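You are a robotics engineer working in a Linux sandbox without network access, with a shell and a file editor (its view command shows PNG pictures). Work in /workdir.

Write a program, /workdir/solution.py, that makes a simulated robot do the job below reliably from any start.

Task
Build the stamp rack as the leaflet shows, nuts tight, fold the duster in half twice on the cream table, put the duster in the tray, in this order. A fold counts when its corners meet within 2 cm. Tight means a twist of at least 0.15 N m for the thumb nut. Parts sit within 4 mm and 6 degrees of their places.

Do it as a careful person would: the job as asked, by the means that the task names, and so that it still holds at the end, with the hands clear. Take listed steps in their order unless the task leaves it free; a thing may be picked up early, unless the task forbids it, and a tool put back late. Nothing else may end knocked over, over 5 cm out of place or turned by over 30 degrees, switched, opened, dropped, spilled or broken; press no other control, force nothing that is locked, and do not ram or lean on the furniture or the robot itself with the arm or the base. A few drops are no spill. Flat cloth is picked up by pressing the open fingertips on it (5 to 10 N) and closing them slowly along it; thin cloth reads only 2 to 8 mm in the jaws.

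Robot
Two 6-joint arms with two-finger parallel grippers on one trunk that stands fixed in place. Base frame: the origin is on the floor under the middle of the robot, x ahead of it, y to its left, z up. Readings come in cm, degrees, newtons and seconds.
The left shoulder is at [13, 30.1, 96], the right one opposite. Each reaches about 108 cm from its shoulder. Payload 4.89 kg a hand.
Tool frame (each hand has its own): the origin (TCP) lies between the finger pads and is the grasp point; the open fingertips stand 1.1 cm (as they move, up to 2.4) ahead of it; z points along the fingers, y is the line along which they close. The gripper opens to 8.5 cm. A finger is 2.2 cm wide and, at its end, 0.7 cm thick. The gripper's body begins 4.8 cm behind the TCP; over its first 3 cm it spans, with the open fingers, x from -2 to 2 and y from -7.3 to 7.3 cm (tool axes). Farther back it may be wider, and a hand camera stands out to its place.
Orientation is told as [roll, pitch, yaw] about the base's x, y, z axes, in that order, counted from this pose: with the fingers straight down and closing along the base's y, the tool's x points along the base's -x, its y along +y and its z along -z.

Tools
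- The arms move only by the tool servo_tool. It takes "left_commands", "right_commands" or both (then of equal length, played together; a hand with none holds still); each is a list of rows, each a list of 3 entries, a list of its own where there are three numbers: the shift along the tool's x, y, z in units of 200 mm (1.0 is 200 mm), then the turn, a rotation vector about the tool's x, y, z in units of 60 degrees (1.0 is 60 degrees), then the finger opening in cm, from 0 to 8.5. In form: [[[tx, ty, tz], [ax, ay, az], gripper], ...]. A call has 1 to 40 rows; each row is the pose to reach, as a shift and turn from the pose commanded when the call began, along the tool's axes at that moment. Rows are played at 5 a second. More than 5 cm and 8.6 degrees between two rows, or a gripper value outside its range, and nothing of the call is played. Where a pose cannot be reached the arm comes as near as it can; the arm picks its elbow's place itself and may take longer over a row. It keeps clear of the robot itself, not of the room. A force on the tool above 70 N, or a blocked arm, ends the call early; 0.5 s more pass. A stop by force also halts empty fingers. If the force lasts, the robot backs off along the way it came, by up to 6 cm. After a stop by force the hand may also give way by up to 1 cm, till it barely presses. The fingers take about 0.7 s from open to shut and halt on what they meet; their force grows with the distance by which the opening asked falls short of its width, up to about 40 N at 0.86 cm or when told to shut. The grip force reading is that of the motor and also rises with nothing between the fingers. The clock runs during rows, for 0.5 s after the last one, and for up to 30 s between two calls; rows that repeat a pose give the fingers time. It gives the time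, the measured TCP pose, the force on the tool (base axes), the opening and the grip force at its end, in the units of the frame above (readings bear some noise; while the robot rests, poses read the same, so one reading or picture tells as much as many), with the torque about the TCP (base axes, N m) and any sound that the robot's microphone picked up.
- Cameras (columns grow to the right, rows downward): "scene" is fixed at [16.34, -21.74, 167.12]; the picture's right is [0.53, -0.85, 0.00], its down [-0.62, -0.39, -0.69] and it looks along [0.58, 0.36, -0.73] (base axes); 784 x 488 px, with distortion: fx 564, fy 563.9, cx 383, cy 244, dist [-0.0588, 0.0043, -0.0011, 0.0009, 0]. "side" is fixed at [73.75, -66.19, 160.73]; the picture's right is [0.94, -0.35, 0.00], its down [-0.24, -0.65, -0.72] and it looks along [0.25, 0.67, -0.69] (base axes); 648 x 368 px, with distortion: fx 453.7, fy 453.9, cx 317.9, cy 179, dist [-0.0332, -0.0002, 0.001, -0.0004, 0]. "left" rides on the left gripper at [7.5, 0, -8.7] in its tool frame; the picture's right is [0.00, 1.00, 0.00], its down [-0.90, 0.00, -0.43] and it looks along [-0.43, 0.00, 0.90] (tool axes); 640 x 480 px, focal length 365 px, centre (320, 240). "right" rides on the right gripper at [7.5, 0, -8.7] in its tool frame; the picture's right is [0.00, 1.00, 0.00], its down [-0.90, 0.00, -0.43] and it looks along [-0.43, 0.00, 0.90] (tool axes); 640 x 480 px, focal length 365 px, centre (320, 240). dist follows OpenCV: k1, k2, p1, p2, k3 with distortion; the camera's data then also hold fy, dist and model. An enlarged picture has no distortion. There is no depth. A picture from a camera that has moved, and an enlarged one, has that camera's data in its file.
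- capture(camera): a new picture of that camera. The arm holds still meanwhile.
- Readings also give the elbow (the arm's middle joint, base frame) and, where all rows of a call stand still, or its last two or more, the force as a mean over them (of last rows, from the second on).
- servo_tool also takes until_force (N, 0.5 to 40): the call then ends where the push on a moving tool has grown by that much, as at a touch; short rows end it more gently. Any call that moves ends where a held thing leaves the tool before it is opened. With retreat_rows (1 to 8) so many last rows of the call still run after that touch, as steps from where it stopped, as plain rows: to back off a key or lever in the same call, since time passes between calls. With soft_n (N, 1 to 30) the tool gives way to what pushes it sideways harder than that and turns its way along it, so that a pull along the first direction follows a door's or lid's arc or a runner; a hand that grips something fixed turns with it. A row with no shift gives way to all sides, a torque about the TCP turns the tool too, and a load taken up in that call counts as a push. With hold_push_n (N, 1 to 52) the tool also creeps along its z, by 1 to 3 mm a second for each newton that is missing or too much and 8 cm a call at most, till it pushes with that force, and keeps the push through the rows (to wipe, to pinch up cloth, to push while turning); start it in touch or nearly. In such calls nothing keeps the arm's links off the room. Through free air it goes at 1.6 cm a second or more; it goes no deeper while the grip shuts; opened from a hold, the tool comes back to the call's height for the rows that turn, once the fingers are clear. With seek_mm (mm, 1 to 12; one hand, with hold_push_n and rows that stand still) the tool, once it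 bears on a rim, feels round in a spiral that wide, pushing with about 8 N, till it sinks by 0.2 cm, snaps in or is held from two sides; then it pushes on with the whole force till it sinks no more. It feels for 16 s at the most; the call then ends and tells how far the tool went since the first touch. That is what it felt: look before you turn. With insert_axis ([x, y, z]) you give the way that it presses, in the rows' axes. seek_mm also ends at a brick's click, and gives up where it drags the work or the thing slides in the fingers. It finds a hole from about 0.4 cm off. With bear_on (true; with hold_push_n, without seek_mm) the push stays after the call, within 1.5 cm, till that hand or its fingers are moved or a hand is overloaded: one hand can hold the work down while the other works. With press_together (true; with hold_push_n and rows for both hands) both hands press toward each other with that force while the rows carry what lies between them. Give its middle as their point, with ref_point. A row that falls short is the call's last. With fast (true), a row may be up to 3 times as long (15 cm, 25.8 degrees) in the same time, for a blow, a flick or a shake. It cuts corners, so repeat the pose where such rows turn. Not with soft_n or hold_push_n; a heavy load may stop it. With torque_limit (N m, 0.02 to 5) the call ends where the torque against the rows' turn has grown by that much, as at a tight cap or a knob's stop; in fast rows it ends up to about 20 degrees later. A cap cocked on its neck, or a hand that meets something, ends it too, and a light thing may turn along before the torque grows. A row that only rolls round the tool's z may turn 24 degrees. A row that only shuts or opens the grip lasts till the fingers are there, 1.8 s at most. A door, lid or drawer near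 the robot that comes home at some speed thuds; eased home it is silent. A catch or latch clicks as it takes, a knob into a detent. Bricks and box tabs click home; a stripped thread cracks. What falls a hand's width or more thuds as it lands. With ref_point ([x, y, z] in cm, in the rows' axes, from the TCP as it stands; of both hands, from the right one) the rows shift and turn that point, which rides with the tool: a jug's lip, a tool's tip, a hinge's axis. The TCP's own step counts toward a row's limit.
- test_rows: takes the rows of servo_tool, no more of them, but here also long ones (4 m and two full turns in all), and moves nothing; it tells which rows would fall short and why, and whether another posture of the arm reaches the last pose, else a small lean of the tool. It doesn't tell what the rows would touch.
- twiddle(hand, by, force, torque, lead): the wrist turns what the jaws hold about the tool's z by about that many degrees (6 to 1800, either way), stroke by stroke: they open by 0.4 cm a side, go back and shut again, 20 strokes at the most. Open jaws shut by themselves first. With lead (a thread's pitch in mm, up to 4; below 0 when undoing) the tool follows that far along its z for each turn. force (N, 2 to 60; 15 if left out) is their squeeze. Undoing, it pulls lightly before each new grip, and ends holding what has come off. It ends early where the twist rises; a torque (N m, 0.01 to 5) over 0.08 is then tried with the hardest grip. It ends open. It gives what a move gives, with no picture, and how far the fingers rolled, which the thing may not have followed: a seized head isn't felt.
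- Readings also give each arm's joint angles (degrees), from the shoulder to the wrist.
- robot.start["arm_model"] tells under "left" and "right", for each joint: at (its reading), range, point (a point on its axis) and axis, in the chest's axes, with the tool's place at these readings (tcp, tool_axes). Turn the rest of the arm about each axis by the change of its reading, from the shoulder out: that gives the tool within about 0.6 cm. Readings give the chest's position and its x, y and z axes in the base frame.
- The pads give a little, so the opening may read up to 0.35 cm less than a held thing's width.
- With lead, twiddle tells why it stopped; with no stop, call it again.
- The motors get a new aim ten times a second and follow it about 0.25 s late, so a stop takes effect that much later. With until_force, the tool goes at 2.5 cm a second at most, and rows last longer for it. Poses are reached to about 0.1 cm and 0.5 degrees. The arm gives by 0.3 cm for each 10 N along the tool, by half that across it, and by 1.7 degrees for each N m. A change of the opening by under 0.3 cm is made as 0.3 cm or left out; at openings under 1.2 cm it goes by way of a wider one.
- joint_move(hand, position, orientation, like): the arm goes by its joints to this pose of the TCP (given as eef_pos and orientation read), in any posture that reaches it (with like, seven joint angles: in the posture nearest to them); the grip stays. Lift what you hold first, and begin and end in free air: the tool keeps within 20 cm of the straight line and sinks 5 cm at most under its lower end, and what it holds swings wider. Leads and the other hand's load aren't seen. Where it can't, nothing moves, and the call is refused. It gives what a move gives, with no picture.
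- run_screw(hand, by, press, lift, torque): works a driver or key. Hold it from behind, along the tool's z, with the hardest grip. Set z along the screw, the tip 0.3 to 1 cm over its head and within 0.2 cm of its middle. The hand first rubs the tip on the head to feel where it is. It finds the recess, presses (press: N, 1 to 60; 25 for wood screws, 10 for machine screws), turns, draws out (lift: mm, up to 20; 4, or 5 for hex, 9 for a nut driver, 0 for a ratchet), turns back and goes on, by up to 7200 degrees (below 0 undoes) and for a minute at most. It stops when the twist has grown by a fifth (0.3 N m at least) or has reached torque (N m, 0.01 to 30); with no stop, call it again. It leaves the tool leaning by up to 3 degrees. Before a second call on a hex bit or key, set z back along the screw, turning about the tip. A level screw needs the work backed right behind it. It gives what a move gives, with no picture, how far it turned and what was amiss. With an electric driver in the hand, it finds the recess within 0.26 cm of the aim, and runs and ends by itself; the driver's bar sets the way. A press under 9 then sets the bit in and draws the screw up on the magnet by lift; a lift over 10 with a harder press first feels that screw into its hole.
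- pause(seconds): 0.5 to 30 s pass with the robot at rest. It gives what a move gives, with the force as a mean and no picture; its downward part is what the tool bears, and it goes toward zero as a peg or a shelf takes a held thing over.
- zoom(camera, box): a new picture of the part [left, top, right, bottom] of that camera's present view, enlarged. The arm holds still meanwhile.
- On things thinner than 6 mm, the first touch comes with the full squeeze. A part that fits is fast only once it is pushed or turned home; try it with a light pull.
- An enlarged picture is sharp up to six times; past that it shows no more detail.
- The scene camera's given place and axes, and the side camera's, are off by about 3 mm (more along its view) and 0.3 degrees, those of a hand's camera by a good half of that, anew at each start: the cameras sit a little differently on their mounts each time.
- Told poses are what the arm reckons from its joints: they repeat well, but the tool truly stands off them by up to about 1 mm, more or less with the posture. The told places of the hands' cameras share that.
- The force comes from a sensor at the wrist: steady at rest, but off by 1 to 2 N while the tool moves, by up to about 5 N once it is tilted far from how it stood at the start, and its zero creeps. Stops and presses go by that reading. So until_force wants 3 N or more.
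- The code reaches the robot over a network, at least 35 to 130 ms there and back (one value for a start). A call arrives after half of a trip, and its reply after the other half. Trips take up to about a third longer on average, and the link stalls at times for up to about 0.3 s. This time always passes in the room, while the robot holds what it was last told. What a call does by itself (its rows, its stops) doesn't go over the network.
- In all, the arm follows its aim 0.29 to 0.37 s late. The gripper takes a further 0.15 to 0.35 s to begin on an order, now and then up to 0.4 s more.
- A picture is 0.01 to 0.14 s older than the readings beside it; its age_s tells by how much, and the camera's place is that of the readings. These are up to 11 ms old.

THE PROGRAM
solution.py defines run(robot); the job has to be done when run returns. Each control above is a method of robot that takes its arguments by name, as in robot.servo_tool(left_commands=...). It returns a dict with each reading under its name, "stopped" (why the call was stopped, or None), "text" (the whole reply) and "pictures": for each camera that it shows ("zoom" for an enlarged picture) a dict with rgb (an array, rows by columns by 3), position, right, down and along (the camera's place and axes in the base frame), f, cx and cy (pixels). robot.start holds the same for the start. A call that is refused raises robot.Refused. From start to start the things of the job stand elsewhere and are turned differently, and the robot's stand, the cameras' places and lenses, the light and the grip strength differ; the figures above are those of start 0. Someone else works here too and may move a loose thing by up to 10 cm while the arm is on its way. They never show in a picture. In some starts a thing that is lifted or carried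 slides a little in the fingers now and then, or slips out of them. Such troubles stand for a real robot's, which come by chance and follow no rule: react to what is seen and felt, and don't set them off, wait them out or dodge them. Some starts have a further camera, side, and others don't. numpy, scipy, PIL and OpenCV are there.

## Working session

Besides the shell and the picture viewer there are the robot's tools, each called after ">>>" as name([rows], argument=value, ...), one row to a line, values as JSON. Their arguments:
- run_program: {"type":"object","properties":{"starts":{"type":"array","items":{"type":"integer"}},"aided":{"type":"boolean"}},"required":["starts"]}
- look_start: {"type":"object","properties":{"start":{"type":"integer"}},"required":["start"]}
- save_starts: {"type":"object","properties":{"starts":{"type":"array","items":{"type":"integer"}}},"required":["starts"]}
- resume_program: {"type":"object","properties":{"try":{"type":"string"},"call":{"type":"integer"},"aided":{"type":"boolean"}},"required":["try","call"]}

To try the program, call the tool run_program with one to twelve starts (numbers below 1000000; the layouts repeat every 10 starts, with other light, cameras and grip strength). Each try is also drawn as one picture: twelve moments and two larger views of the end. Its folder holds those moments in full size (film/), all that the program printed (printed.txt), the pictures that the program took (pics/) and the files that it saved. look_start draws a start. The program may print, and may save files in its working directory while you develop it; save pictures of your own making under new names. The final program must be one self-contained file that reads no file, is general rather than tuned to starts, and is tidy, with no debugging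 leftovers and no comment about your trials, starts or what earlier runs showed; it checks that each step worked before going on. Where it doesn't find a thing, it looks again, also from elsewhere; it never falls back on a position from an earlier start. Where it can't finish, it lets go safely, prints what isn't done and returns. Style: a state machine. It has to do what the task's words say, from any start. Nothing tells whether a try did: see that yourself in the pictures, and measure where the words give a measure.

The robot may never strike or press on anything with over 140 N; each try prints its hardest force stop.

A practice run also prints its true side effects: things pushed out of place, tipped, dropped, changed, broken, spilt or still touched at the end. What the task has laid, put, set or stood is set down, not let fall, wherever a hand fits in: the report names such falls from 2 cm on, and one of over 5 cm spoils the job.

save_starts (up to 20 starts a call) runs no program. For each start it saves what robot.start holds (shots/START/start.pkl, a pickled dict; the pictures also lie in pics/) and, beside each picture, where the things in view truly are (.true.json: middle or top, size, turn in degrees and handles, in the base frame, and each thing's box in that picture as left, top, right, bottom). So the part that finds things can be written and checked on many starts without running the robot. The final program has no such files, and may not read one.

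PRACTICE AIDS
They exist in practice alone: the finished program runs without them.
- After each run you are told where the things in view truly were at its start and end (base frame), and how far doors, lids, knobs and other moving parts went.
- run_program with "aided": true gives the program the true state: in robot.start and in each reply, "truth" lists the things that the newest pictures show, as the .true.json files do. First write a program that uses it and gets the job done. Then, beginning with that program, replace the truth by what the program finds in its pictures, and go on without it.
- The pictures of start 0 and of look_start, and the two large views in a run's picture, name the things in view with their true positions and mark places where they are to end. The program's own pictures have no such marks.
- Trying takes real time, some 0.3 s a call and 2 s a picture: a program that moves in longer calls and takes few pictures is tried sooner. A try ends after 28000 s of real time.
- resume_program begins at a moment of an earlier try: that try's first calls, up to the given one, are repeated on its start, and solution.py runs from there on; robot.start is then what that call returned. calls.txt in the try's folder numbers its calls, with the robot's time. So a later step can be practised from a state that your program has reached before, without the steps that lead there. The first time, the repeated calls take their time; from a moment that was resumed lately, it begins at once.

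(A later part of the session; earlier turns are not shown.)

```bash
cd /workdir && cat src/75_outline.py src/90_job.py
```

```text
# ---------------------------------------------------------------- silhouettes

# inward: the direction that halves the angle; sharpness: by how much the outline turns right at the point.
Tip = namedtuple("Tip", "point inward angle sharpness")


def silhouette(view, colour, others=()):
    """The pixels round the largest thing of a colour, other parts of a like colour left out."""
    mask = (view.likeness(colour) > 0.5).astype(np.uint8) * view.clear
    for part in others:
        hull = view.project(apply(part.pose, part.shape.hull))
        cv2.fillConvexPoly(mask, cv2.convexHull(hull.round().astype(np.int32)), 0)
    mask = cv2.morphologyEx(mask, cv2.MORPH_CLOSE, np.ones((3, 3), np.uint8))
    contours = cv2.findContours(mask, cv2.RETR_EXTERNAL, cv2.CHAIN_APPROX_NONE)[0]
    contour = max(contours, key=cv2.contourArea, default=None)
    if contour is None or cv2.contourArea(contour) < 1500:
        raise Setback(f"nothing large and {colour} is in sight")
    return np.r_[contour[:, 0], contour[:1, 0]]


def lowest_point(views, colour, guess):
    """The lowest point of a thing that hangs before the cameras; the guess fills in what they cannot tell."""
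    weight = np.diag([1e-3, 1e-3, 0.0])
    total = weight @ guess
    for view in views:
        rays = unit(view.rays(silhouette(view, colour)))
        ray = unit(rays[rays[:, 2] < rays[:, 2].min() + 0.006].mean(0))
        off_ray = np.eye(3) - np.outer(ray, ray)
        weight, total = weight + off_ray, total + off_ray @ view.eye
    return np.linalg.solve(weight, total)


class Outline:
    """The silhouette of the largest thing of a colour in a view, laid onto a level plane."""

    PITCH = 0.1

    def __init__(self, view, colour, z, others=()):
        ring = view.onto(silhouette(view, colour, others), z)
        run = np.r_[0, np.cumsum(norm(np.diff(ring, axis=0)))]
        ring = np.column_stack([np.interp(np.arange(0, run[-1], self.PITCH), run, column) for column in ring.T])
        self.points = gaussian_filter1d(ring, 1.0, axis=0, mode="wrap")
        self.free = pick_pixels(cv2.erode(view.clear, np.ones((7, 7), np.uint8)), view.project(self.points)) > 0
        self.polygon = self.points[:, :2].astype(np.float32)
        self.area = cv2.contourArea(self.polygon)
        (x, y), sides, angle = cv2.minAreaRect(self.polygon)
        self.length, self.width = max(sides), min(sides)
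        self.frame = level((x, y, z), wrap(angle + 90 * (sides[0] > sides[1]), 180))

    def depth(self, point):
        """How far inside the silhouette a point is (below zero: outside)."""
        return cv2.pointPolygonTest(self.polygon, (float(point[0]), float(point[1])), True)

    def legs(self, length):
        return [unit(np.roll(self.points, side * round(length / self.PITCH), 0) - self.points) for side in (1, -1)]

    @cached_property
    def tips(self):
        """The places where the outline comes to a point."""
        wide, close = (np.degrees(np.arccos(np.clip((a * b).sum(1), -1, 1))) for a, b in map(self.legs, (2.5, 0.7)))
        inward, blunt = unit(sum(self.legs(4.0))), wide + 0.5 * close
        peaks = np.flatnonzero((blunt == -maximum_filter1d(-blunt, 41, mode="wrap")) & (wide < 150) & self.free)
        return [Tip(self.points[k], inward[k], wide[k], 180 - close[k])
                for k in peaks if self.depth(self.points[k] + inward[k]) > 0]

    def tip_near(self, point, within):
        tips = [tip for tip in self.tips if norm((tip.point - point)[:2]) < within]
        if not tips:
            raise Setback("the duster's corner is no longer where it was")
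        return min(tips, key=lambda tip: norm((tip.point - point)[:2]) + tip.angle / 40)

    def corner_pairs(self, shortest, longest, bluntest=122):
        """The pairs of roughly square tips that are so far apart, the left one first."""
        corners = sorted((tip for tip in self.tips if 62 < tip.angle < bluntest), key=lambda tip: -tip.point[1])
        return [(a, b) for a, b in itertools.combinations(corners, 2) if shortest < norm(a.point - b.point) < longest]

    def bend(self, a, b):
        """Where the outline between two tips is farthest from the straight line, and how far that is."""
        first, last = sorted(np.argmin(norm(self.points - tip.point)) for tip in (a, b))
        arc = min(self.points[first:last + 1], np.r_[self.points[last:], self.points[:first + 1]], key=len)
        distances = segment_distance(arc, a.point, b.point)
        return arc[distances.argmax()], distances.max()

    def across(self, a, b):
        """The direction that leads squarely from the line between two tips into the silhouette."""
        normal = unit(cross(Z, b.point - a.point))
        return normal * np.sign(normal @ (self.frame[:3, 3] - a.point))


def hem_strength(view, start, direction):
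    """How clearly the edge of a layer of cloth shows on the layer under it, from a point in about a direction."""
    along, aside = np.arange(0.6, 7, 0.05)[:, None, None], np.arange(-1.2, 1.21, 0.04)[:, None]
    strengths = []
    for angle in bearing(direction) + np.arange(-15, 16, 2):
        points = start + along * heading(angle) + aside * heading(angle + 90)
        profile = np.log(pick_pixels(view.image[..., 0], view.project(points)) + 0.02).mean(0)
        strengths.append(np.abs(gaussian_filter1d(profile, 1.5) - gaussian_filter1d(profile, 6))[18:-18].max())
    return max(strengths)


def table_edge(view, guess):
    """How far ahead of the robot the table's top begins; the guess is a point near that edge."""
    xs, ys = np.meshgrid(guess[0] + np.arange(-11, 11, 0.05), guess[1] + np.arange(-25, 25, 0.5), indexing="ij")
    points = np.stack([xs, ys, np.full(xs.shape, TABLE)], -1)
    brightness = np.log(pick_pixels(view.image, view.project(points)).min(-1) + 0.1)
    steps = np.median(gaussian_filter1d(brightness, 3, axis=0, order=1) * view.shows(points - X), axis=1)
    return xs[steps.argmax(), 0]


def find_square(view, colour, side, guess, within):
    """The level pose of a square thing near a guessed one, and the share of it that shows."""
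    steps = np.arange(-within - side / 2, within + side / 2, side / 63)
    local = np.stack([*np.meshgrid(steps, steps), np.zeros((len(steps),) * 2)], -1)
    found = []
    for angle in range(-45, 45, 3):
        frame = guess @ level((0, 0, 0), angle)
        points = apply(frame, local)
        votes = view.shows(points) * (view.colour_at(colour, points) - view.colour_at("table", points))
        scores = cv2.blur(votes, (63, 63), borderType=cv2.BORDER_CONSTANT) - norm(local) / 1000 - abs(angle) / 5000
        found.append((pose(points.reshape(-1, 3)[scores.argmax()], frame[:3, :3]), scores.max()))
    return max(found, key=lambda entry: entry[1])
# ---------------------------------------------------------------- the job

class Job:
    """The state machine. Each state is a method that returns the next state, or None at the end.

    A state that raises a Setback leads to the fallback state, until the setbacks outnumber the patience.
    """

    def __init__(self, robot):
        self.rig = Rig(robot)
        self.builder = Builder(self.rig, self.rig.left)
        self.folder = Folder(self.rig, self.builder.bench)
        self.undone = ["build the stamp rack", "fold the duster twice", "put the duster in the tray"]
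        self.fallback, self.patience, self.setbacks = self.prepare, 8, 0
        self.outline = self.pinches = self.ends = None
        self.catches = self.spreads = self.inspections = 0
        self.handed_over = False

    def run(self, state):
        while state:
            self.trace(state.__name__)  #DEV
            try:
                state = state()
            except Setback as setback:
                print(f"{state.__name__}: {setback}")
                self.setbacks += 1
                if self.setbacks <= self.patience:
                    state = self.fallback
                else:
                    state = self.give_up if self.setbacks <= self.patience + 3 else None
        print(f"Not done: {', '.join(self.undone)}." if self.undone else "The job is done.")

    def prepare(self):
        rig = self.rig
        rig.calibrate(rig.right)
        rig.move(rig.right, [hand_pose((52, -25, TABLE + 28))])
        rig.calibrate(rig.left)
        self.fallback = self.regroup
        return self.survey

    # The rack

    def regroup(self):
        self.builder.rise(4.0)
        self.builder.check_hold()
        if self.builder.load:
            self.builder.put_aside()
        return self.survey

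    def survey(self):
        self.builder.survey(max(self.setbacks - 1, 0))
        return self.check_rack if self.builder.filled or self.setbacks else self.place_base

    def place_base(self):
        self.builder.prepare_site()
        return self.assemble

    def assemble(self):
        index = self.builder.open_places[0]
        self.builder.fit(index)
        self.setbacks = 0
        return self.check_rack if PLACES[index].kind == "nut" or not self.builder.open_places else self.assemble

    def check_rack(self):
        self.builder.review(max(self.setbacks - 1, 0))
        if not self.builder.open_places:
            return self.leave_rack
        return self.assemble if self.builder.filled or self.builder.unfinished else self.place_base

    def leave_rack(self):
        del self.undone[0]
        self.builder.bench.heaps = np.zeros((0, 3))
        self.fallback, self.patience, self.setbacks = self.measure_table, 30, 0
        return self.measure_table

    # Spreading the duster: hung by any point, its lowest tip is a corner; hung by a corner, it is the opposite one.

    def measure_table(self):
        self.folder.find_front()
        self.fallback = self.set_duster_down
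        return self.find_tray

    def set_duster_down(self):
        self.folder.set_down()
        return self.find_tray

    def find_tray(self):
        self.folder.find_tray()
        return self.inspect_duster

    def ready_to_fold(self):
        """The far edge may be turned over, as that falls out when the duster hangs; the more so after several lays."""
        return (flat_depth(self.outline) > max(23 - 2 * self.spreads, 17)
                and self.folder.can_make(self.folder.crease_pinches(self.outline)))

    def inspect_duster(self):
        """Choose by how the duster lies; what has failed twice on it as it lies gives way to the next best."""
        folder = self.folder
        self.outline = folder.survey(self.setbacks)
        folder.report(f"view {flat_depth(self.outline):.0f}", self.outline)  #DEV
        self.inspections += 1
        if self.inspections <= 2 and self.ready_to_fold():
            return self.smooth if self.outline.area > 0.92 * LONG * SHORT else self.fold_once
        self.pinches = folder.edge_pinches(self.outline)
        if self.inspections <= 3 and self.spreads < 5 and folder.can_make(self.pinches):
            return self.spread
        self.pinches = {folder.left: folder.easiest_pinch(self.outline)}
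        return self.lift_duster

    def lift_duster(self):
        self.folder.pick_up(self.pinches[self.folder.left])
        self.catches = self.spreads = self.inspections = 0
        self.handed_over = False
        return self.catch_corner

    def catch_corner(self):
        folder = self.folder
        upper, = folder.holding
        self.catches += 1
        if self.catches > 5:
            raise Setback("the duster does not hang by a corner")
        folder.dangle(upper)
        again = self.catches > 1 + self.handed_over
        if again:
            folder.shake(upper)
        if not folder.catch(folder.other(upper), 1.2 if again else 0.3 if self.handed_over else 0.7):
            return self.catch_corner
        if self.handed_over and folder.holds_diagonal():
            return self.find_long_edge
        folder.hand_over(upper)
        self.handed_over = True
        return self.catch_corner

    def find_long_edge(self):
        folder = self.folder
        folder.doubled = max(arm.opening for arm in folder.arms) > 2.5 * LAYER
        folder.lay_by_diagonal()
        peak, joined = folder.upper_peak()
        if joined:
            self.pinches = {folder.right: corner_pinch(peak)}
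            return self.spread
        folder.let_go()
        self.setbacks += 1
        self.pinches = {folder.left: tip_pinch(peak)}
        return self.lift_duster if self.setbacks <= self.patience else self.give_up

    def spread(self):
        self.spreads += 1
        self.folder.lay_open(self.pinches)
        self.inspections = 0
        return self.inspect_duster

    def smooth(self):
        self.folder.smooth_corners(self.outline)
        self.outline = self.folder.survey()
        self.folder.report(f"smoothed {flat_depth(self.outline):.0f}", self.outline)  #DEV
        return self.fold_once if self.ready_to_fold() else self.inspect_duster

    # Folding the duster and putting it away

    def fold_once(self):
        self.folder.fold_lengthwise(self.outline)
        self.ends = self.folder.look_at_strip()
        return self.fold_twice

    def fold_twice(self):
        self.folder.fold_across(*self.ends)
        self.ends = self.folder.look_at_packet()
        return self.stow

    def stow(self):
        self.folder.put_in_tray(self.ends[0])
        self.folder.look_in_tray()
        self.undone = []
        self.fallback = self.stand_clear
        return self.stand_clear

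    def stand_clear(self):
        self.folder.travel({}, WIDE)

    def give_up(self):
        """Set down whatever is in the hands."""
        if self.folder.front is None:
            self.regroup()
        else:
            self.folder.set_down()

    def trace(self, *a): pass  #DEV


def run(robot):
    job = Job(robot)
    job.run(job.prepare)
```

```bash
cd /workdir && cat src/80_cloth.py
```

```text
# ---------------------------------------------------------------- handling cloth

LONG, SHORT, LAYER = 35.4, 24.3, 0.12
GATHER = 5.0


class Pinch(namedtuple("Pinch", "mark offset inward spins")):
    """Where and how to pinch up cloth.

    mark: a tip of the outline; offset: from there to the middle between the open fingertips; inward: the direction
    toward the rest of the cloth; spins: the yaws that the hand may take, counted from that direction.
    """

    @property
    def point(self):
        return self.mark + self.offset

    @property
    def scoops(self):
        """Whether the outer finger pushes the cloth's edge up against the inner one, which stays where it is."""
        return self.spins == ACROSS

    def drift(self, closing):
        """How the hand moves while the fingers close by so much."""
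        return self.inward * closing / 2 * self.scoops


def tip_pinch(tip):
    return Pinch(tip.point, 3.2 * tip.inward, tip.inward, (0, 180))


def corner_pinch(tip):
    return Pinch(tip.point, 0.5 * tip.inward, tip.inward, ACROSS)


def tips_at(point, yaw=0.0, lean=0.0, toward=0.0):
    """Like hand_pose, with the shut fingertips at the point."""
    return hand_pose(point, yaw, lean, toward) @ pose(-Z * fingertip(0))


class ClothHandler:
    """Finds, grips, shakes and lays down the duster with both hands."""

    def __init__(self, rig, bench):
        self.rig, self.bench = rig, bench
        self.left, self.right = self.arms = rig.left, rig.right
        self.tray = Part("tray", "blue")
        self.front = None
        # For each hand that holds the duster, its yaw while the duster hangs between the two.
        self.holding = {}

    @property
    def lane(self):
        """The right and left end of the free stretch of table between the tray and the board."""
        left = self.bench.board.cloud[:, 1].min()
        return max(left - 46, -999 if self.tray.pose is None else self.tray.cloud[:, 1].max()), left

    @property
    def span(self):
        """The distance between the fingertips of the two hands."""
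        return norm(self.left.tip - self.right.tip)

    def side(self, arm):
        return 1 if arm is self.left else -1

    def other(self, arm):
        return self.right if arm is self.left else self.left

    def travel(self, goals, opening):
        """Take empty hands to their poses, over the rack's height; an idle hand gets out of the way."""
        ways = {}
        for arm in filter(lambda arm: arm not in self.holding, self.arms):
            y = self.lane[1] + 8 if arm is self.left else self.lane[0] - 20
            goal = goals.get(arm, hand_pose((self.front - 1, y, TABLE + 24)))
            height = max(min(arm.aim[2, 3], goal[2, 3]), TABLE + 18)
            ends = [shifted(end, Z * max(height - end[2, 3], 0)) for end in (arm.aim, goal)]
            far = norm((goal[:3, 3] - arm.aim[:3, 3])[:2]) > 6
            ways[arm] = [arm.drawn_in(frame) for frame in (ends if far else [arm.aim, goal]) + [goal]]
        self.rig.follow(self.rig.together(ways, 4.5, opening, rest=1))

    def carry(self, ways, step=3.0, rest=1):
        """Take the hands through their poses and check that they still hold the duster."""
        try:
            self.rig.follow(self.rig.together(ways, step, rest=rest))
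        finally:
            self.note("carry", *[f"{arm.side} {arm.opening} {arm.force}" for arm in self.holding], "")  #DEV
            self.check_hold()

    def check_hold(self):
        held = {arm: yaw for arm, yaw in self.holding.items() if arm.opening > LAYER / 2}
        if len(held) < len(self.holding):
            self.holding = held
            raise Slipped("the duster is not in the fingers")

    def outline(self, view, z=TABLE + 0.2):
        rack = [part for part in self.bench.known() if part.colour in ("walnut", "red")]
        try:  #DEV
            outline = None; outline = Outline(view, "red", z, rack)  #DEV
        finally:  #DEV
            self.draw(view, outline)  #DEV
        return Outline(view, "red", z, rack)

    def look_down(self, arm, x, y, height):
        """A picture from above a place, which is so far beyond the table's front edge."""
        self.travel({arm: hand_pose((self.front + x, y, TABLE + height))}, WIDE)
        return self.rig.look(arm)

    def find_front(self):
        """Measure where the table's front edge is."""
        self.front, y = self.bench.limits[0][0], np.mean(self.lane)
        self.front = table_edge(self.look_down(self.left, 6, y, 30), (self.front, y))
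        self.note("front", self.front)  #DEV

    def find_tray(self):
        """Look for the tray to the right of the lane, from several places if need be."""
        for y in self.bench.board.middle[1] - np.array([70, 84, 56]):
            with suppress(Setback):
                return self.update_tray(self.look_down(self.right, 16, y, 44), level((self.front + 20, y, TABLE)), 0.4)
        raise Setback("the tray is nowhere to be found")

    def update_tray(self, view, guess, share):
        """Find the tray in a view that shows at least some share of it. Returns how far it is from the guess."""
        frame, shown = find_square(view, "blue", TRAY_SIDE, shifted(guess, TRAY_RIM * Z), 20)
        self.note("tray", frame[:3, 3], bearing(frame[:3, 0]), shown); self.draw(view, None)  #DEV
        if shown < share:
            raise Setback("the tray is not in sight")
        self.tray.pose = shifted(frame, -TRAY_RIM * Z)
        self.bench.fixtures = [self.tray]
        return norm(apply(self.tray.pose, self.tray.shape.hull) - apply(guess, self.tray.shape.hull)).max()

    def pinch_pose(self, arm, pinch):
        """The cost and the pose of the hand that makes a pinch most easily, or None."""
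        pressing = [pinch.inward] if pinch.scoops else [cross(Z, pinch.inward), cross(pinch.inward, Z)]
        if min(pinch.point[0] + GATHER / 2 * finger[0] for finger in pressing) < self.front + 0.5:
            return None
        planner, space, options, inward = Planner(self.bench, arm), Space(self.bench), [], bearing(pinch.inward)
        for spin, slant in itertools.product(pinch.spins, (0, 12, -12, 24, -24, 36, -36)):
            frame = hand_pose(pinch.point, inward + spin, 1.3 * pinch.scoops, inward) @ pose(0, turn(Y * slant))
            frame = frame @ pose((0.75 * np.sign(slant), 0, -fingertip(GATHER)))
            way = [shifted(frame, by) for by in (0.6 * Z, 0.6 * Z + pinch.drift(GATHER), 7 * Z)]
            strains = [planner.strain(at) for at in way]
            if None not in strains and all(space.admits_hand(arm, at, GATHER, 0.5) for at in way):
                options.append((max(strains) + abs(slant) / 2, frame))
        return min(options, key=lambda option: option[0], default=None)

    def can_make(self, pinches):
        return bool(pinches) and all(self.pinch_pose(arm, pinch) for arm, pinch in pinches.items())

    def pinch_poses(self, pinches):
        if not self.can_make(pinches):
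            raise Setback("the hand cannot get at the duster there")
        return {arm: self.pinch_pose(arm, pinch)[1] for arm, pinch in pinches.items()}

    def pinch(self, pinches):
        """Press the open fingertips on the cloth and close them slowly along it."""
        frames = self.pinch_poses(pinches)
        self.carry({arm: [shifted(frame, 1.5 * Z)] for arm, frame in frames.items()}, 2.5, 0)
        self.rig.play(self.rig.together({arm: [shifted(frame, -0.2 * Z)] for arm, frame in frames.items()}, 0.45),
                      until_force=6)
        self.note("touch", *[f"{arm.side} {arm.force} {arm.torque} {arm.position - frames[arm][:3, 3]} {lean_and_yaw(arm.pose)[0]}" for arm in pinches])  #DEV
        for _ in range(4):
            tracks = {}
            for arm, pinch in pinches.items():
                first = min(arm.opening, GATHER)
                gaps = [first] * 5 + list(np.linspace(first, 1.3 * (first > 1.3), 10)) + [0.0] * 6
                tracks[arm] = [(shifted(arm.aim, pinch.drift(first - gap))
                                @ pose(Z * (fingertip(first) - fingertip(gap))), order)
                               for gap, order in zip(gaps, gaps[1:] + [0.0])]
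            if not self.rig.play(tracks, hold_push_n=8):
                break
        self.note("pinched", *[f"{arm.side} {arm.opening} {arm.force} {arm.position} {norm(lean_and_yaw(arm.aim)[0]):.0f}" for arm in pinches])  #DEV
        for arm, pinch in pinches.items():
            spin = wrap(lean_and_yaw(arm.aim)[1] - bearing(pinch.inward))
            self.holding[arm] = spin if pinch.scoops else spin - 90 * self.side(arm)
        self.carry({arm: [shifted(arm.aim, 2.0 * Z + 0.6 * pinch.inward)] for arm, pinch in pinches.items()}, 1.0)

    def hover(self, pinches, within):
        """Go over the pinches. Returns them as set right by a look from close by."""
        height = max(7.0, *(norm(pinch.offset) - 3 for pinch in pinches.values()))
        self.travel({arm: shifted(frame, height * Z) for arm, frame in self.pinch_poses(pinches).items()}, GATHER)
        return {arm: pinch._replace(mark=self.outline(self.rig.look(arm)).tip_near(pinch.mark, within).point)
                for arm, pinch in pinches.items()}

    def clamp(self, arm, y, yaw, layers):
        """Grip the layers that stick out over the table's front edge, with one finger under them.

        The hand points as nearly straight ahead as the arm's length allows. Returns that bearing.
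        """
        for toward in range(0, 40, 5):
            shut = tips_at((self.front - 0.2 - toward / 55, y, TABLE + 0.1), yaw + toward, 55, toward)
            if arm.reaches(shut, 1.5):
                break
        ahead, gaps = heading(toward), (7, 6, 5, 4, 3, 2, 1.2, 0, 0, 0)
        frames = [shifted(shut @ pose(Z * (fingertip(0) - fingertip(gap))), gap * (0.25 * ahead + 0.12 * Z))
                  for gap in gaps]
        way = [shifted(shut, (-10, -14, 8)), shifted(frames[0], -7 * ahead - 0.5 * Z), frames[0]]
        self.rig.move(arm, way[:1], 4.5, gaps[0])
        self.carry({arm: way[1:]})
        self.draw(self.rig.look(arm), None)  #DEV
        self.rig.play({arm: zip(frames, gaps[1:] + (0,))})
        self.rig.set_grip(arm, 0.0)
        self.note("clamped", toward, arm.opening, arm.force); self.draw(self.rig.look(arm), None)  #DEV
        if arm.opening < 0.7 * layers * LAYER:
            self.rig.play({arm: zip(frames[::-1], gaps[::-1])})
            self.rig.move(arm, way[::-1])
            raise Setback("the duster's corners do not all lie together")
        self.holding[arm] = yaw
        return toward

    def catch(self, arm, bite):
        """Grip the duster so far above its lowest tip while it hangs from the other hand. Returns whether that worked."""
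        top = self.other(arm).tip
        tip, views = at_height(top, TABLE + 37), []
        toward = arm.outward(tip) + 8 * self.side(arm)
        for yaw in (toward, toward - 15, toward + 15):
            eye = at_height(tip - 24 * heading(yaw), max(tip[2] - 2, TABLE + 14))
            self.travel({arm: hand_pose(eye, yaw, 65, yaw) @ pose(-CAMERA)}, WIDE)
            self.check_hold()
            views.append(self.rig.look(arm))
            self.draw(views[-1], None)  #DEV
            tip = lowest_point(views[1:] or views, "red", tip)
        way = [hand_pose(tip + bite * Z - back * heading(toward), toward, 80, toward) for back in (9.0, 1.1 - bite / 3)]
        free = all(arm.reaches(frame) and Space(self.bench).admits_hand(arm, frame, WIDE, 0.5) for frame in way)
        if not free or norm((tip - top)[:2]) > 12.5:
            return False
        self.carry({arm: way}, 2.5, 2)
        self.rig.set_grip(arm, 0.0)
        self.note("caught", arm.opening, self.span)  #DEV
        if arm.opening <= LAYER / 2:
            self.rig.move(arm, way[:1], grip=WIDE)
            return False
        self.holding[arm] = -90 * self.side(arm)
        return True

    def let_go(self, *arms):
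        """Open these hands, or all that hold the duster, and draw them back."""
        arms = arms or list(self.holding)
        self.holding = {arm: yaw for arm, yaw in self.holding.items() if arm not in arms}
        self.watch(arms)  #DEV
        self.rig.play({arm: [(arm.aim, gap) for gap in (1.3, 1.5, 2.9, 4.4, 5.8, 5.8)] for arm in arms})
        self.watch(arms)  #DEV
        self.carry({arm: [arm.drawn_in(arm.aim @ pose(-6 * Z))] for arm in arms}, 2.0, 0)

    def slip_off(self, arm, opening, *shifts):
        """Open a hand a little and draw it off the cloth's edge."""
        del self.holding[arm]
        self.rig.set_grip(arm, opening)
        self.carry({arm: [arm.drawn_in(shifted(arm.aim, shift)) for shift in shifts]}, 1.5, 0)

    def reaching(self, arm, point, yaw=None, spare=1.0):
        """The pose with the shut fingertips at a point, leant outward no more than the arm's length demands."""
        yaw = self.holding[arm] if yaw is None else yaw
        for lean, twist in itertools.product(range(0, 80, 5), (0, 15, -15)):
            frame = tips_at(point, yaw + twist, lean, arm.outward(point))
            if arm.reaches(frame, spare):
                break
        return frame

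    def shake(self, arm):
        """Swing a hand to and fro, so that folds fall out of what hangs from it."""
        shifts = (7, 7, -7, -7) * 3 + (0,) * 4
        self.rig.play({arm: [(shifted(arm.aim, shift * Y), 0.0) for shift in shifts]}, fast=True)

    def abreast(self, x, height, span):
        """The poses of both hands side by side over the lane, so far beyond the table's front edge."""
        y = min(np.mean(self.lane), self.lane[1] - span / 2 - 3)
        return {arm: self.reaching(arm, (self.front + x, y + self.side(arm) * span / 2, TABLE + height))
                for arm in self.arms}

    def carry_both(self, stages, step=3.0, rest=1):
        self.carry({arm: [stage[arm] for stage in stages] for arm in self.arms}, step, rest)

    def stretch(self, height, widest):
        """Lift the duster between both hands and draw it just taut. Returns the hands' distance."""
        raised = {arm: arm.drawn_in(shifted(arm.aim, Z * max(TABLE + 10 - arm.tip[2], 0))) for arm in self.arms}
        self.carry_both([raised, self.abreast(15, height, max(self.span - 2.5, 21))], 4.0)
        apart = {arm: [frame] for arm, frame in self.abreast(15, height, widest).items()}
        self.rig.play(self.rig.together(apart, 0.25), until_force=4)
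        self.check_hold()
        pull = max(self.right.force[1] - self.left.force[1], 0) / 2
        span = self.span - min(pull / 6, 1.5)
        self.note("taut", self.span, pull, span)  #DEV
        self.carry_both([self.abreast(15, height, span - 0.6)], rest=0)
        return span

    def draw_on(self, span, farthest):
        """Draw what hangs between the hands over the table's front edge, which wipes it smooth, and lay it down.

        The hands go so many cm beyond the edge, or as far as the rack and the tray leave room for them.
        """
        space = Space(self.bench)
        for last, low in itertools.product(np.arange(farthest, min(farthest - 0.1, 15), -0.5), (1.2, 2.8)):
            if all(space.admits_hand(arm, shifted(frame, up * Z), GATHER + 0.8, 0.7) for up in (0, 3, 6)
                   for arm, frame in self.abreast(last, low, span).items()):
                break
        else:
            raise Setback("there is no room to lay the duster down")
        self.note("last", last, low)  #DEV
        way = (-11, self.left.tip[2] - TABLE - 1), (-11, 13), (-5.5, 7), (last - 5, 4), (last, low)
        stages = [self.abreast(x, height, span) for x, height in way]
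        self.carry_both(stages[:3], 3.5, 0)
        self.carry_both(stages[3:], 2.0)

    def set_down(self):
        """Lift whatever the hands hold, lay it on the lane well clear of the table's edge, and let go."""
        if len(self.holding) > 1:
            self.let_go(self.right)
        for arm in self.arms:
            if arm not in self.holding and self.span < 30:
                back = arm.aim @ pose(-6 * Z)
                self.rig.glide(arm, [back, arm.drawn_in(shifted(back, 14 * self.side(arm) * Y + 14 * Z))])
        self.travel({}, WIDE)
        for arm in list(self.holding):
            way = [(self.front + x, np.mean(self.lane), TABLE + z) for x, z in ((14, 44), (16, 20), (24, 3))]
            raised = at_height(arm.tip, max(arm.tip[2], TABLE + 12))
            self.carry({arm: [self.reaching(arm, point) for point in [raised, *way]]})
            self.let_go()

    def note(self, *a): pass  #DEV
    def draw(self, *a): pass  #DEV
    def probe(self, *a): pass  #DEV
    def watch(self, *a): pass  #DEV
```

```bash
cd /workdir && cat src/85_fold.py; cat pick.py cs.py dev.py
```

```text
# ---------------------------------------------------------------- the duster

# How far the folded duster's corners stick out over the table's edge, at its left and at its right end: enough for a
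# finger to get under them, too little for them to droop.
OVERHANG = 1.7, 1.3


def long_edge(outline):
    """The two corners of the near long edge, if that shows clearly."""
    def flaws(pair):
        a, b = pair
        return (outline.bend(a, b)[1] + abs(norm(a.point - b.point) - LONG)
                + sum(abs(tip.angle - 90) + abs(tip.sharpness - 80) for tip in pair) / 30)

    pairs = [(a, b) for a, b in outline.corner_pairs(LONG - 2, LONG + 1.5)
             if outline.bend(a, b)[1] < 4.5 and outline.across(a, b)[0] > 0.6 and outline.area > 0.58 * LONG * SHORT]
    return min(pairs, key=flaws, default=None)


def flat_depth(outline):
    """How far from its near long edge the duster lies quite flat and in one layer."""
    edge = long_edge(outline)
    if edge is None or outline.area < 0.74 * LONG * SHORT or outline.bend(*edge)[1] > 2.0:
        return 0.0
    for reach in np.arange(0, SHORT, 0.5):
        if max(abs(outline.depth(tip.point + reach * outline.across(*edge))) for tip in edge) > 1.5 + reach / 25:
            return reach
    return SHORT


def crease_ends(outline, front):
    """The middles of the open duster's left and right edge.

    They are measured from both long edges, or from the one that neither is turned over nor hangs off the table.
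    """
    a, b = long_edge(outline)
    along, across, length = unit(b.point - a.point), outline.across(a, b), norm(b.point - a.point)
    runs, depths = ((outline.points - a.point) @ np.c_[along, across]).T
    columns, middles = np.arange(4, length - 3.9), []
    for column in columns:
        near, *_, far = sorted(depths[np.abs(runs - column) < 0.15])
        hangs = far - near > SHORT - 2.4 and (a.point + column * along + near * across)[0] < front - 0.5
        share = 0.5 if far - near > SHORT - 0.5 else float(hangs)
        middles.append(near + SHORT / 2 + share * (far - near - SHORT))
    crease = np.polynomial.Polynomial.fit(columns, middles, 2)
    return [a.point + run * along + crease(np.clip(run, 2, length - 2)) * across for run in (0, length)]


def check_size(outline, length, slacks):
    """It is a setback unless the outline fills the folded duster's rectangle and no layer sticks out of it far."""
    excess = outline.length - length, outline.width - SHORT / 2
    if np.any(np.greater(excess, slacks)) or outline.area < 0.945 * length * SHORT / 2:
        raise Setback(f"the folded duster is out of shape ({outline.length:.1f} by {outline.width:.1f} cm)")


class Folder(ClothHandler):
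    """Spreads the duster out, folds it twice and lays it in the tray."""

    def __init__(self, rig, bench):
        super().__init__(rig, bench)
        self.tried = []
        self.doubled = False

    def survey(self, attempt=0):
        """The whole outline of the duster on the table; the hand looks from several places if it has to."""
        lookouts = [(18, 0), (26, 0), (8, 0), (18, -20), (18, 20)]
        for x, y in lookouts[attempt % 2:]:
            with suppress(Setback):
                outline = self.outline(self.look_down(self.left, x, np.mean(self.lane) + y, 46))
                if outline.free.mean() > 0.98:
                    return outline
        raise Setback("the duster is not in sight")

    def easiest_pinch(self, outline):
        """The pinch at the tip that is most like a corner and handy for the left hand.

        Tips that failed before come last. A duster that is still folded is scooped up by its top layer.
        """
        options = []
        for tip in outline.tips:
            pinch = corner_pinch(tip) if self.doubled else tip_pinch(tip)
            option = self.pinch_pose(self.left, pinch)
            if option:
                cost = 5 * tip.point[0] * self.doubled + 100 * sum(norm(tip.point - point) < 3 for point in self.tried)
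                options.append((cost + option[0] / 5 + abs(tip.angle - 100) + abs(tip.sharpness - 73), pinch))
        if not options:
            self.doubled = False
            raise Setback("the hand cannot get at any tip of the duster")
        return min(options, key=lambda option: option[0])[1]

    def pick_up(self, pinch):
        """Lift the duster off the table by a tip, with the left hand."""
        arm = self.left
        self.tried.append(pinch.mark)
        self.pinch(self.hover({arm: pinch}, 4.0))
        self.tried, self.doubled = [], False
        start = at_height(arm.position, TABLE + 22) - 6 * heading(arm.outward(arm.position))
        self.carry({arm: [self.reaching(arm, start, lean_and_yaw(arm.aim)[1], 5.0)]}, 4.0, 0)

    def aloft(self, height):
        """A point over the lane that both hands can get at from the side."""
        return np.array([max(self.front + 14, 77), self.lane[1] - 30, TABLE + height])

    def dangle(self, arm):
        """Let the duster hang clear of the table from one hand."""
        self.carry({arm: [self.reaching(arm, self.aloft(57), spare=5.0)]}, 4.0)
        self.probe()  #DEV

    def hand_over(self, giver):
        """Bring the lower hand up beside the upper one and let the duster swing over to it."""
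        taker, point = self.other(giver), self.aloft(48)
        beside = point + max(self.span, 20) * (0.78 * self.side(giver) * Y + 0.35 * Z)
        raised = taker.drawn_in(shifted(taker.aim, point - taker.tip))
        self.carry({giver: [self.reaching(giver, beside)], taker: [raised]}, 4.0, 0)
        self.let_go(giver)

    def holds_diagonal(self):
        """Draw the duster taut if the hands may be holding opposite corners. Returns whether they are."""
        return self.span > LONG - 4 and self.stretch(29, 42) > LONG + 4

    def lay_by_diagonal(self):
        """Lay the duster down doubled between two opposite corners, with its other two corners as peaks."""
        self.draw_on(self.span + 0.3, 23)
        self.let_go(self.right)

    def upper_peak(self):
        """The free corner of the doubled duster's upper layer, and whether a long edge joins it to the left hand."""
        view = self.look_down(self.right, 12, np.mean(self.lane) - 14, 46)
        with suppress(Setback):
            self.update_tray(view, self.tray.pose, 0.4)
        outline = self.outline(view)
        pairs = [(a, b) for a, b in outline.corner_pairs(7, 25, 145) if max(a.point[0], b.point[0]) < self.front + 14]
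        if not pairs:
            peak = min(outline.tips, key=lambda tip: tip.point[0], default=None)
            if peak is None or not self.front < peak.point[0] < outline.points[:, 0].min() + 1 or peak.angle > 122:
                raise Setback("the doubled duster shows no free corner")
            return peak, abs(norm(peak.point - self.left.tip) - LONG) < 6
        peaks = min(pairs, key=lambda pair: sum(tip.point[0] for tip in pair))
        notch = outline.bend(*peaks)[0]
        view = self.rig.look_at(self.right, [notch + 3 * X], 8.0)
        left, right = (hem_strength(view, notch, notch - tip.point) for tip in peaks)
        self.note("hems", 1000 * left, 1000 * right); self.draw(view, None)  #DEV
        return peaks[int(right > left)], right > left

    def edge_pinches(self, outline):
        """Pinches at both corners of the near long edge, if that shows."""
        return dict(zip(self.arms, map(corner_pinch, long_edge(outline) or ())))

    def lay_open(self, pinches):
        """Take hold of a long edge by its corners, hang the duster by it and lay it down."""
        self.pinch(self.hover(pinches, 3.0))
        self.draw_on(self.stretch(33, 35), 26)
        self.let_go()

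    def smooth_corners(self, outline):
        """Wipe the two corners that were pinched from within outward, and press them flat."""
        a, b = long_edge(outline)
        across, presses = outline.across(a, b), {}
        for arm, tip, other in ((self.left, a, b), (self.right, b, a)):
            inward = unit(unit(other.point - tip.point) - across)
            option = self.pinch_pose(arm, Pinch(tip.point + SHORT * across, 3.7 * inward, inward, ACROSS))
            if option:
                presses[arm] = option[1], inward
        if not presses:
            return

        def way(*stages):
            return {arm: [shifted(frame, back * inward + height * Z) for back, height in stages]
                    for arm, (frame, inward) in presses.items()}

        self.travel({arm: frames[0] for arm, frames in way((4, 5)).items()}, GATHER)
        self.carry(way((4, 0.5), (0, 0.35)), 1.0)
        self.rig.play({arm: [(arm.aim, GATHER)] * 12 for arm in presses}, hold_push_n=8)
        self.note("pressed", *[f"{arm.side} {arm.force} {arm.position}" for arm in presses])  #DEV
        self.carry(way((0, 5)))

    def crease_pinches(self, outline):
        """Pinches at the middles of the open duster's short edges."""
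        ends, pinches = crease_ends(outline, self.front), {}
        for arm, tip, end, spins in zip(self.arms, long_edge(outline), ends, ((0,), (0, 180))):
            inward = unit(np.mean(ends, 0) - end)
            pinches[arm] = Pinch(tip.point, end - tip.point + (1.8 - outline.depth(end)) * inward, inward, spins)
        return pinches

    def fold_lengthwise(self, outline):
        """Lift the open duster by the middles of its short edges, so that it hangs doubled, and lay it down so.

        The left hand keeps hold of its end of the crease.
        """
        pinches = self.crease_pinches(outline)
        self.hover(pinches, 2.5)
        self.pinch(pinches)
        self.doubled = True
        self.draw_on(self.stretch(19, 34), SHORT / 2 - 1.85 - OVERHANG[0])
        self.carry({self.right: [shifted(self.right.aim, (OVERHANG[0] - OVERHANG[1] + 0.4) * X)]})
        self.let_go(self.right)

    def ends(self, outline):
        """The near right and the near left corner of the folded duster."""
        near = outline.points[outline.points[:, 0] < outline.points[:, 0].min() + 3.5]
        ends = [near[np.abs(near[:, 1] - y) < 3] for y in (near[:, 1].min(), near[:, 1].max())]
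        return ends[0].min(0), np.where(Y, ends[1].max(0), ends[1].min(0))

    def look_at_strip(self):
        outline = self.outline(self.look_down(self.right, 6, self.left.tip[1] - 27, 32))
        self.report("strip", outline)  #DEV
        self.note("ends", np.array(self.ends(outline))[:, 0] - self.front, np.diff(np.array(self.ends(outline))[:, 1]))  #DEV
        check_size(outline, LONG, (1.5, 0.9))
        return self.ends(outline)

    def fold_across(self, right_end, left_end):
        """Turn the strip's left end over onto its right end, by the crease and by the two corners."""
        left, right = self.arms
        toward = self.clamp(right, left_end[1] - 1.6, 90, 2)
        starts = {arm: at_height(arm.tip, TABLE + 1.5) for arm in self.arms}
        shifts = {arm: right_end - left_end + (0.5 * (arm is right), 2 * (left_end[1] - arm.tip[1]) + 0.4, 0.3)
                  for arm in self.arms}
        yaw, stages = lean_and_yaw(left.aim)[1], []
        for share, height, lean, angle in ((0.03, 3, 0, 15), (0.15, 6, 10, 55), (0.37, 8, 20, 110),
                                           (0.6, 7, 20, 150), (0.85, 3, 20, 175), (1, 0, 20, 180)):
            points = {arm: starts[arm] + share * shifts[arm] + height * Z for arm in self.arms}
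            ahead = toward * (1 - angle / 90)
            stages.append({left: tips_at(points[left], yaw + angle, -lean),
                           right: tips_at(points[right], ahead + 90 - angle, 55, ahead)})
        self.carry_both(stages[:-1], 1.5, 1)
        self.draw(self.rig.look(left), None)  #DEV
        self.carry_both(stages[-1:], 1.5, 2)
        self.draw(self.rig.look(left), None)  #DEV
        self.slip_off(right, 1.7, (-4, 0, 0), (-8, 0, 4))
        self.slip_off(left, 2.0, (3, 0, 0.3), (4, 0, 6))

    def look_at_packet(self):
        outline = self.outline(self.look_down(self.left, 8, self.left.tip[1] + 7, 18), TABLE + 0.5)
        self.report("packet", outline)  #DEV
        check_size(outline, LONG / 2, (0.8, 1.25))
        return self.ends(outline)

    def over_tray(self, back, height, lean):
        """The right hand's pose on the line along which it lays the folded duster in the tray."""
        toward = wrap(self.tray.yaw - 15, 90) + 15
        point = apply(level(self.tray.pose[:3, 3], toward), (-0.9, -6.4, height) + back * heading(55))
        return self.right.drawn_in(tips_at(point, toward - 90, lean, toward))

    def put_in_tray(self, right_end):
        """Take the folded duster by its four corners, so that they stay together, and lay it in the tray."""
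        arm = self.right
        self.find_tray()
        self.clamp(arm, right_end[1] + 1.8, -90, 4)
        self.carry({arm: [tips_at(arm.tip + (4, 5, 10), -90, 40), tips_at(arm.tip + (8, 5, 24), -90, 25)]}, 2.0, 0)
        for _ in range(4):
            self.carry({arm: [self.over_tray(19, 25, 25)]}, 2.5, 2)
            if self.update_tray(self.rig.look(arm), self.tray.pose, 0.02) < 2.5:
                break
        self.carry({arm: [self.over_tray(*stage) for stage in ((19, 20, 25), (13.5, 14, 30), (6, 8, 38), (0, 2.5, 42))]},
                   1.5)
        self.draw(self.rig.look(arm), None)  #DEV
        self.slip_off(arm, 3.0, -8 * arm.aim[:3, 2])

    def look_in_tray(self):
        x, y = self.tray.middle[:2]
        view = self.look_down(self.right, x - self.front, y, 32)
        self.update_tray(view, self.tray.pose, 0.1)
        outline = self.outline(view, TABLE + 0.9)
        self.report("tray", outline)  #DEV
        if np.abs(apply(inverse(self.tray.pose), outline.points)[:, :2]).max() > TRAY_SIDE / 2 + 1.5:
            raise Setback("the duster hangs over the tray's rim")
        check_size(outline, LONG / 2, (0.7, 1.45))

    def report(self, *a): pass  #DEV
# python3 pick.py run 'regex' before after  -> cs.py args for entries near matching log lines
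import sys,re,glob
out=[]
for f in sorted(glob.glob(f'runs/{sys.argv[1]}*/log.txt')):
    n=0;ns=[]
    for l in open(f):
        m=re.search(r'\] #(\d+)',l)
        if m: n=int(m.group(1))
        if re.search(sys.argv[2],l): ns+=[n+int(k) for k in sys.argv[3].split(',')]
    if ns: out.append(f.split('/')[1].replace('start','')+':'+','.join(map(str,ns)))
print(' '.join(out))
# python3 cs.py [-cols] 013_50:1,2 013_51:all  -> top-down sheet of logged cloth entries
import sys;sys.path.insert(0,'/workdir')
from dev import *
a=sys.argv[1:];cols=6
if a[0].startswith('-'): cols=int(a[0][1:]);a=a[1:]
S=min(1560//cols,520);ims=[]
def tile(e,name,raw=False):
    t=e['truth']
    if e['label']=='snap':
        im=cv2.imdecode(np.frombuffer(e['jpg'],np.uint8),1);c=e['cam'];m=min(im.shape[:2]);off=(im.shape[1]-m)//2;k=S/m;im=cv2.resize(im[:m,off:off+m],(S,S),interpolation=cv2.INTER_AREA)
        for j,q in enumerate(t['own_corners'] if t else []):
            P=np.array([c['right'],c['down'],c['along']])@(np.array(q)-c['position']);cv2.circle(im,tuple(((P[:2]/P[2]*c['f']+(c['cx']-off,c['cy']))*k).astype(int).tolist()),2,[(0,255,0),(0,255,255),(255,255,255),(0,0,0)][j],-1)
    elif e['label']=='scene':
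        im=cv2.imdecode(np.frombuffer(e['jpg'],np.uint8),1);c=e['cam']
        P=np.array([c['right'],c['down'],c['along']])@((np.array(t['centre']) if t else np.array([75,20,80]))-c['position']);u=P[:2]/P[2]*c['f']+(c['cx'],c['cy']);k=S/(52*c['f']/P[2])
        im=cv2.warpAffine(im,np.array([[k,0,S/2-k*u[0]],[0,k,S/2-k*u[1]]]),(S,S),flags=cv2.INTER_CUBIC)
    else:
        v=unpack(e['views'][0]);o=e['outline']
        if o is None or raw or v.eye[2]<100:
            k=S/640;im=cv2.copyMakeBorder(cv2.resize(v.rgb[::-1,::-1,::-1],None,fx=k,fy=k,interpolation=cv2.INTER_AREA),0,S,0,0,0)[:S,:S].copy();px=lambda q:tuple((((639,479)-v.project(q))*k).astype(int).tolist())
        else:
            c=(o.min(0)+o.max(0))/2;w=max(np.ptp(o,axis=0).max()+5,24);k=S/w
            g=np.stack(np.meshgrid(*[w/2-np.arange(S)/k]*2,indexing='ij'),-1);P=np.concatenate([g+c[:2],np.full((S,S,1),c[2])],-1)
            im=np.ascontiguousarray(pick_pixels(v.rgb,v.project(P))[...,::-1])
            def px(q): q=v.onto(v.project(q),c[2]);return int((w/2-q[1]+c[1])*k),int((w/2-q[0]+c[0])*k)
        for p,i,an,sh in e['tips']:
            if an<125: cv2.line(im,px(p),px(p-1.5*i),(255,0,0),1)
        if o is not None:
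            for q in o[::4]: cv2.circle(im,px(q),0,(255,255,0),-1)
        for j,q in enumerate(t['own_corners'] if t else []): cv2.circle(im,px(q),2,[(0,255,0),(0,255,255),(255,255,255),(0,0,0)][j],-1)
    cv2.putText(im,name,(2,11),0,.4,(0,0,255));return im
for x in a:
    r,ns=x.split(':');L=load(r.replace('_','_start'))
    if ns=='all': ns=[i for i,e in enumerate(L) if e['label'] in('scene','snap') or e['label']=='cloth' and e['outline'] is not None and e['views'][0]['eye'][2]>100]
    elif ns=='every': ns=range(len(L))
    elif ns=='top': ns=[i for i,e in enumerate(L) if e['label']=='cloth' and e['outline'] is not None and e['views'][0]['eye'][2]>100]
    else: ns=list(map(int,ns.split(',')))
    ims+=[tile(L[n],f"{r.split('_')[1]}#{n}") for n in ns]
cv2.imwrite('/workdir/tmp/a.png',vs([hs(ims[i:i+cols]) for i in range(0,len(ims),cols)]))
import sys;sys.path.insert(0,'/workdir')
from core import *
import pickle,time,glob
from vis import hs,vs
np.set_printoptions(suppress=True,precision=2,linewidth=170)
def draw(view,items,others=(),sc=1,crop=None,flip=True,gain=1):
    im=np.clip(view.rgb[...,::-1]*float(gain),0,255).astype(np.uint8);x0=y0=0
    if crop is not None:
        P,size,out=crop;c=view.project(P);h=size*view.scale(np.array(P))/2;sc=out/(2*h);x0,y0=c-h
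    else: out=None
    M=np.array([[sc,0,-x0*sc],[0,sc,-y0*sc]],float);im=cv2.warpAffine(im,M,(out,out) if out else (int(640*sc),int(480*sc)),flags=cv2.INTER_CUBIC)
    for shape,fr in items:
        e=visible_edges(shape,fr,view,[o for o in others if o.pose is not fr],True)
        for p,o in zip(e.pixels,e.outline): cv2.circle(im,tuple(((p-(x0,y0))*sc).round().astype(int).tolist()),0 if sc<=1 else 1,(0,255,0) if o else(0,255,255),-1)
    return np.ascontiguousarray(im[::-1,::-1]) if flip else im
CAMAX=np.array([[0,1,0],[-0.903,0,-0.43],[-0.43,0,0.903]]);CAMAX=unit(CAMAX)
def tool_of(c):
    R=np.array([c['right'],c['down'],c['along']]).T@CAMAX;u,_,vt=np.linalg.svd(R);R=u@vt
    return pose(c['position']-R@CAMERA,R)
def W(c,sh=np.zeros(3),op=8.53,white=None): return View(c,tool_of(c),op,sh,white)
def unpack(d):
    v=View.__new__(View);v.__dict__.update({k:x for k,x in d.items() if k!='jpg'});v.rgb=cv2.imdecode(np.frombuffer(d['jpg'],np.uint8),1);v.maps={};return v
def load(run):
    return pickle.load(open(glob.glob(f'/workdir/runs/{run}/log.pkl')[0],'rb'))
def bench_at(e):
    b=Bench();b.heaps=e['heaps']
    for p,f,k in zip(b.parts,e['poses'],e['fitted']): p.pose=None if f is None else f.copy();p.fitted=k
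    return b,[unpack(v) for v in e['views']],(None if e['part'] is None else b.parts[e['part']])
ST0=pickle.load(open('/workdir/shots/0/start.pkl','rb'));LEFT=Arm('left',ST0);RIGHT=Arm('right',ST0)
def sheet(items,cols=4,sc=.6,out='/workdir/tmp/a.png'):
    ims=[]
    for run,ns in items:
        L=load(run)
        for n in ns:
            b,views,part=bench_at(L[n])
            for v in views:
                im=draw(v,[(p.shape,p.pose) for p in ([part] if part else b.known())],b.known(),sc=1.01)
                im=cv2.resize(im,None,fx=sc,fy=sc,interpolation=cv2.INTER_AREA);cv2.putText(im,f"{run[-3:]} #{n} {L[n]['label']}",(2,12),0,.45,(0,0,255));ims.append(im)
    cv2.imwrite(out,vs([hs(ims[i:i+cols]) for i in range(0,len(ims),cols)]))
```

```bash
cd /workdir && export PYTHONPATH=$PYTHONPATH:/workdir && python3 cs.py -4 $(python3 pick.py 043_start151 '>> view' 0) ; grep -n '>> view\|>> last\|>> front' runs/043_start151/log.txt | cut -c1-300
```

```text
293:[409 710s] >> view 0 234 19.1x17.3 [ 9.8 11.5 13.4 17.  17.7 19. ]
351:[468 844s] >> view 0 806 35.4x24.0 [23.  24.2 34.3 35.5 41.8 42.3]
409:[527 970s] >> view 0 839 35.4x24.9 [23.2 24.6 33.9 35.4 41.7 42.2]
467:[586 1102s] >> view 0 635 35.6x20.0 [11.3 17.4 32.6 35.2 35.7 37.4]
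486:[606 1144s] >> view 0 833 35.7x24.1 [22.5 23.3 33.4 34.5 39.7 42.1]
544:[665 1276s] >> view 0 688 35.5x20.1 [15.1 17.  33.1 33.9 35.4 38.8]
598:[719 1403s] >> view 0 570 35.5x20.0 [ 4.  16.8 32.5 32.7 34.5 36.1]
```

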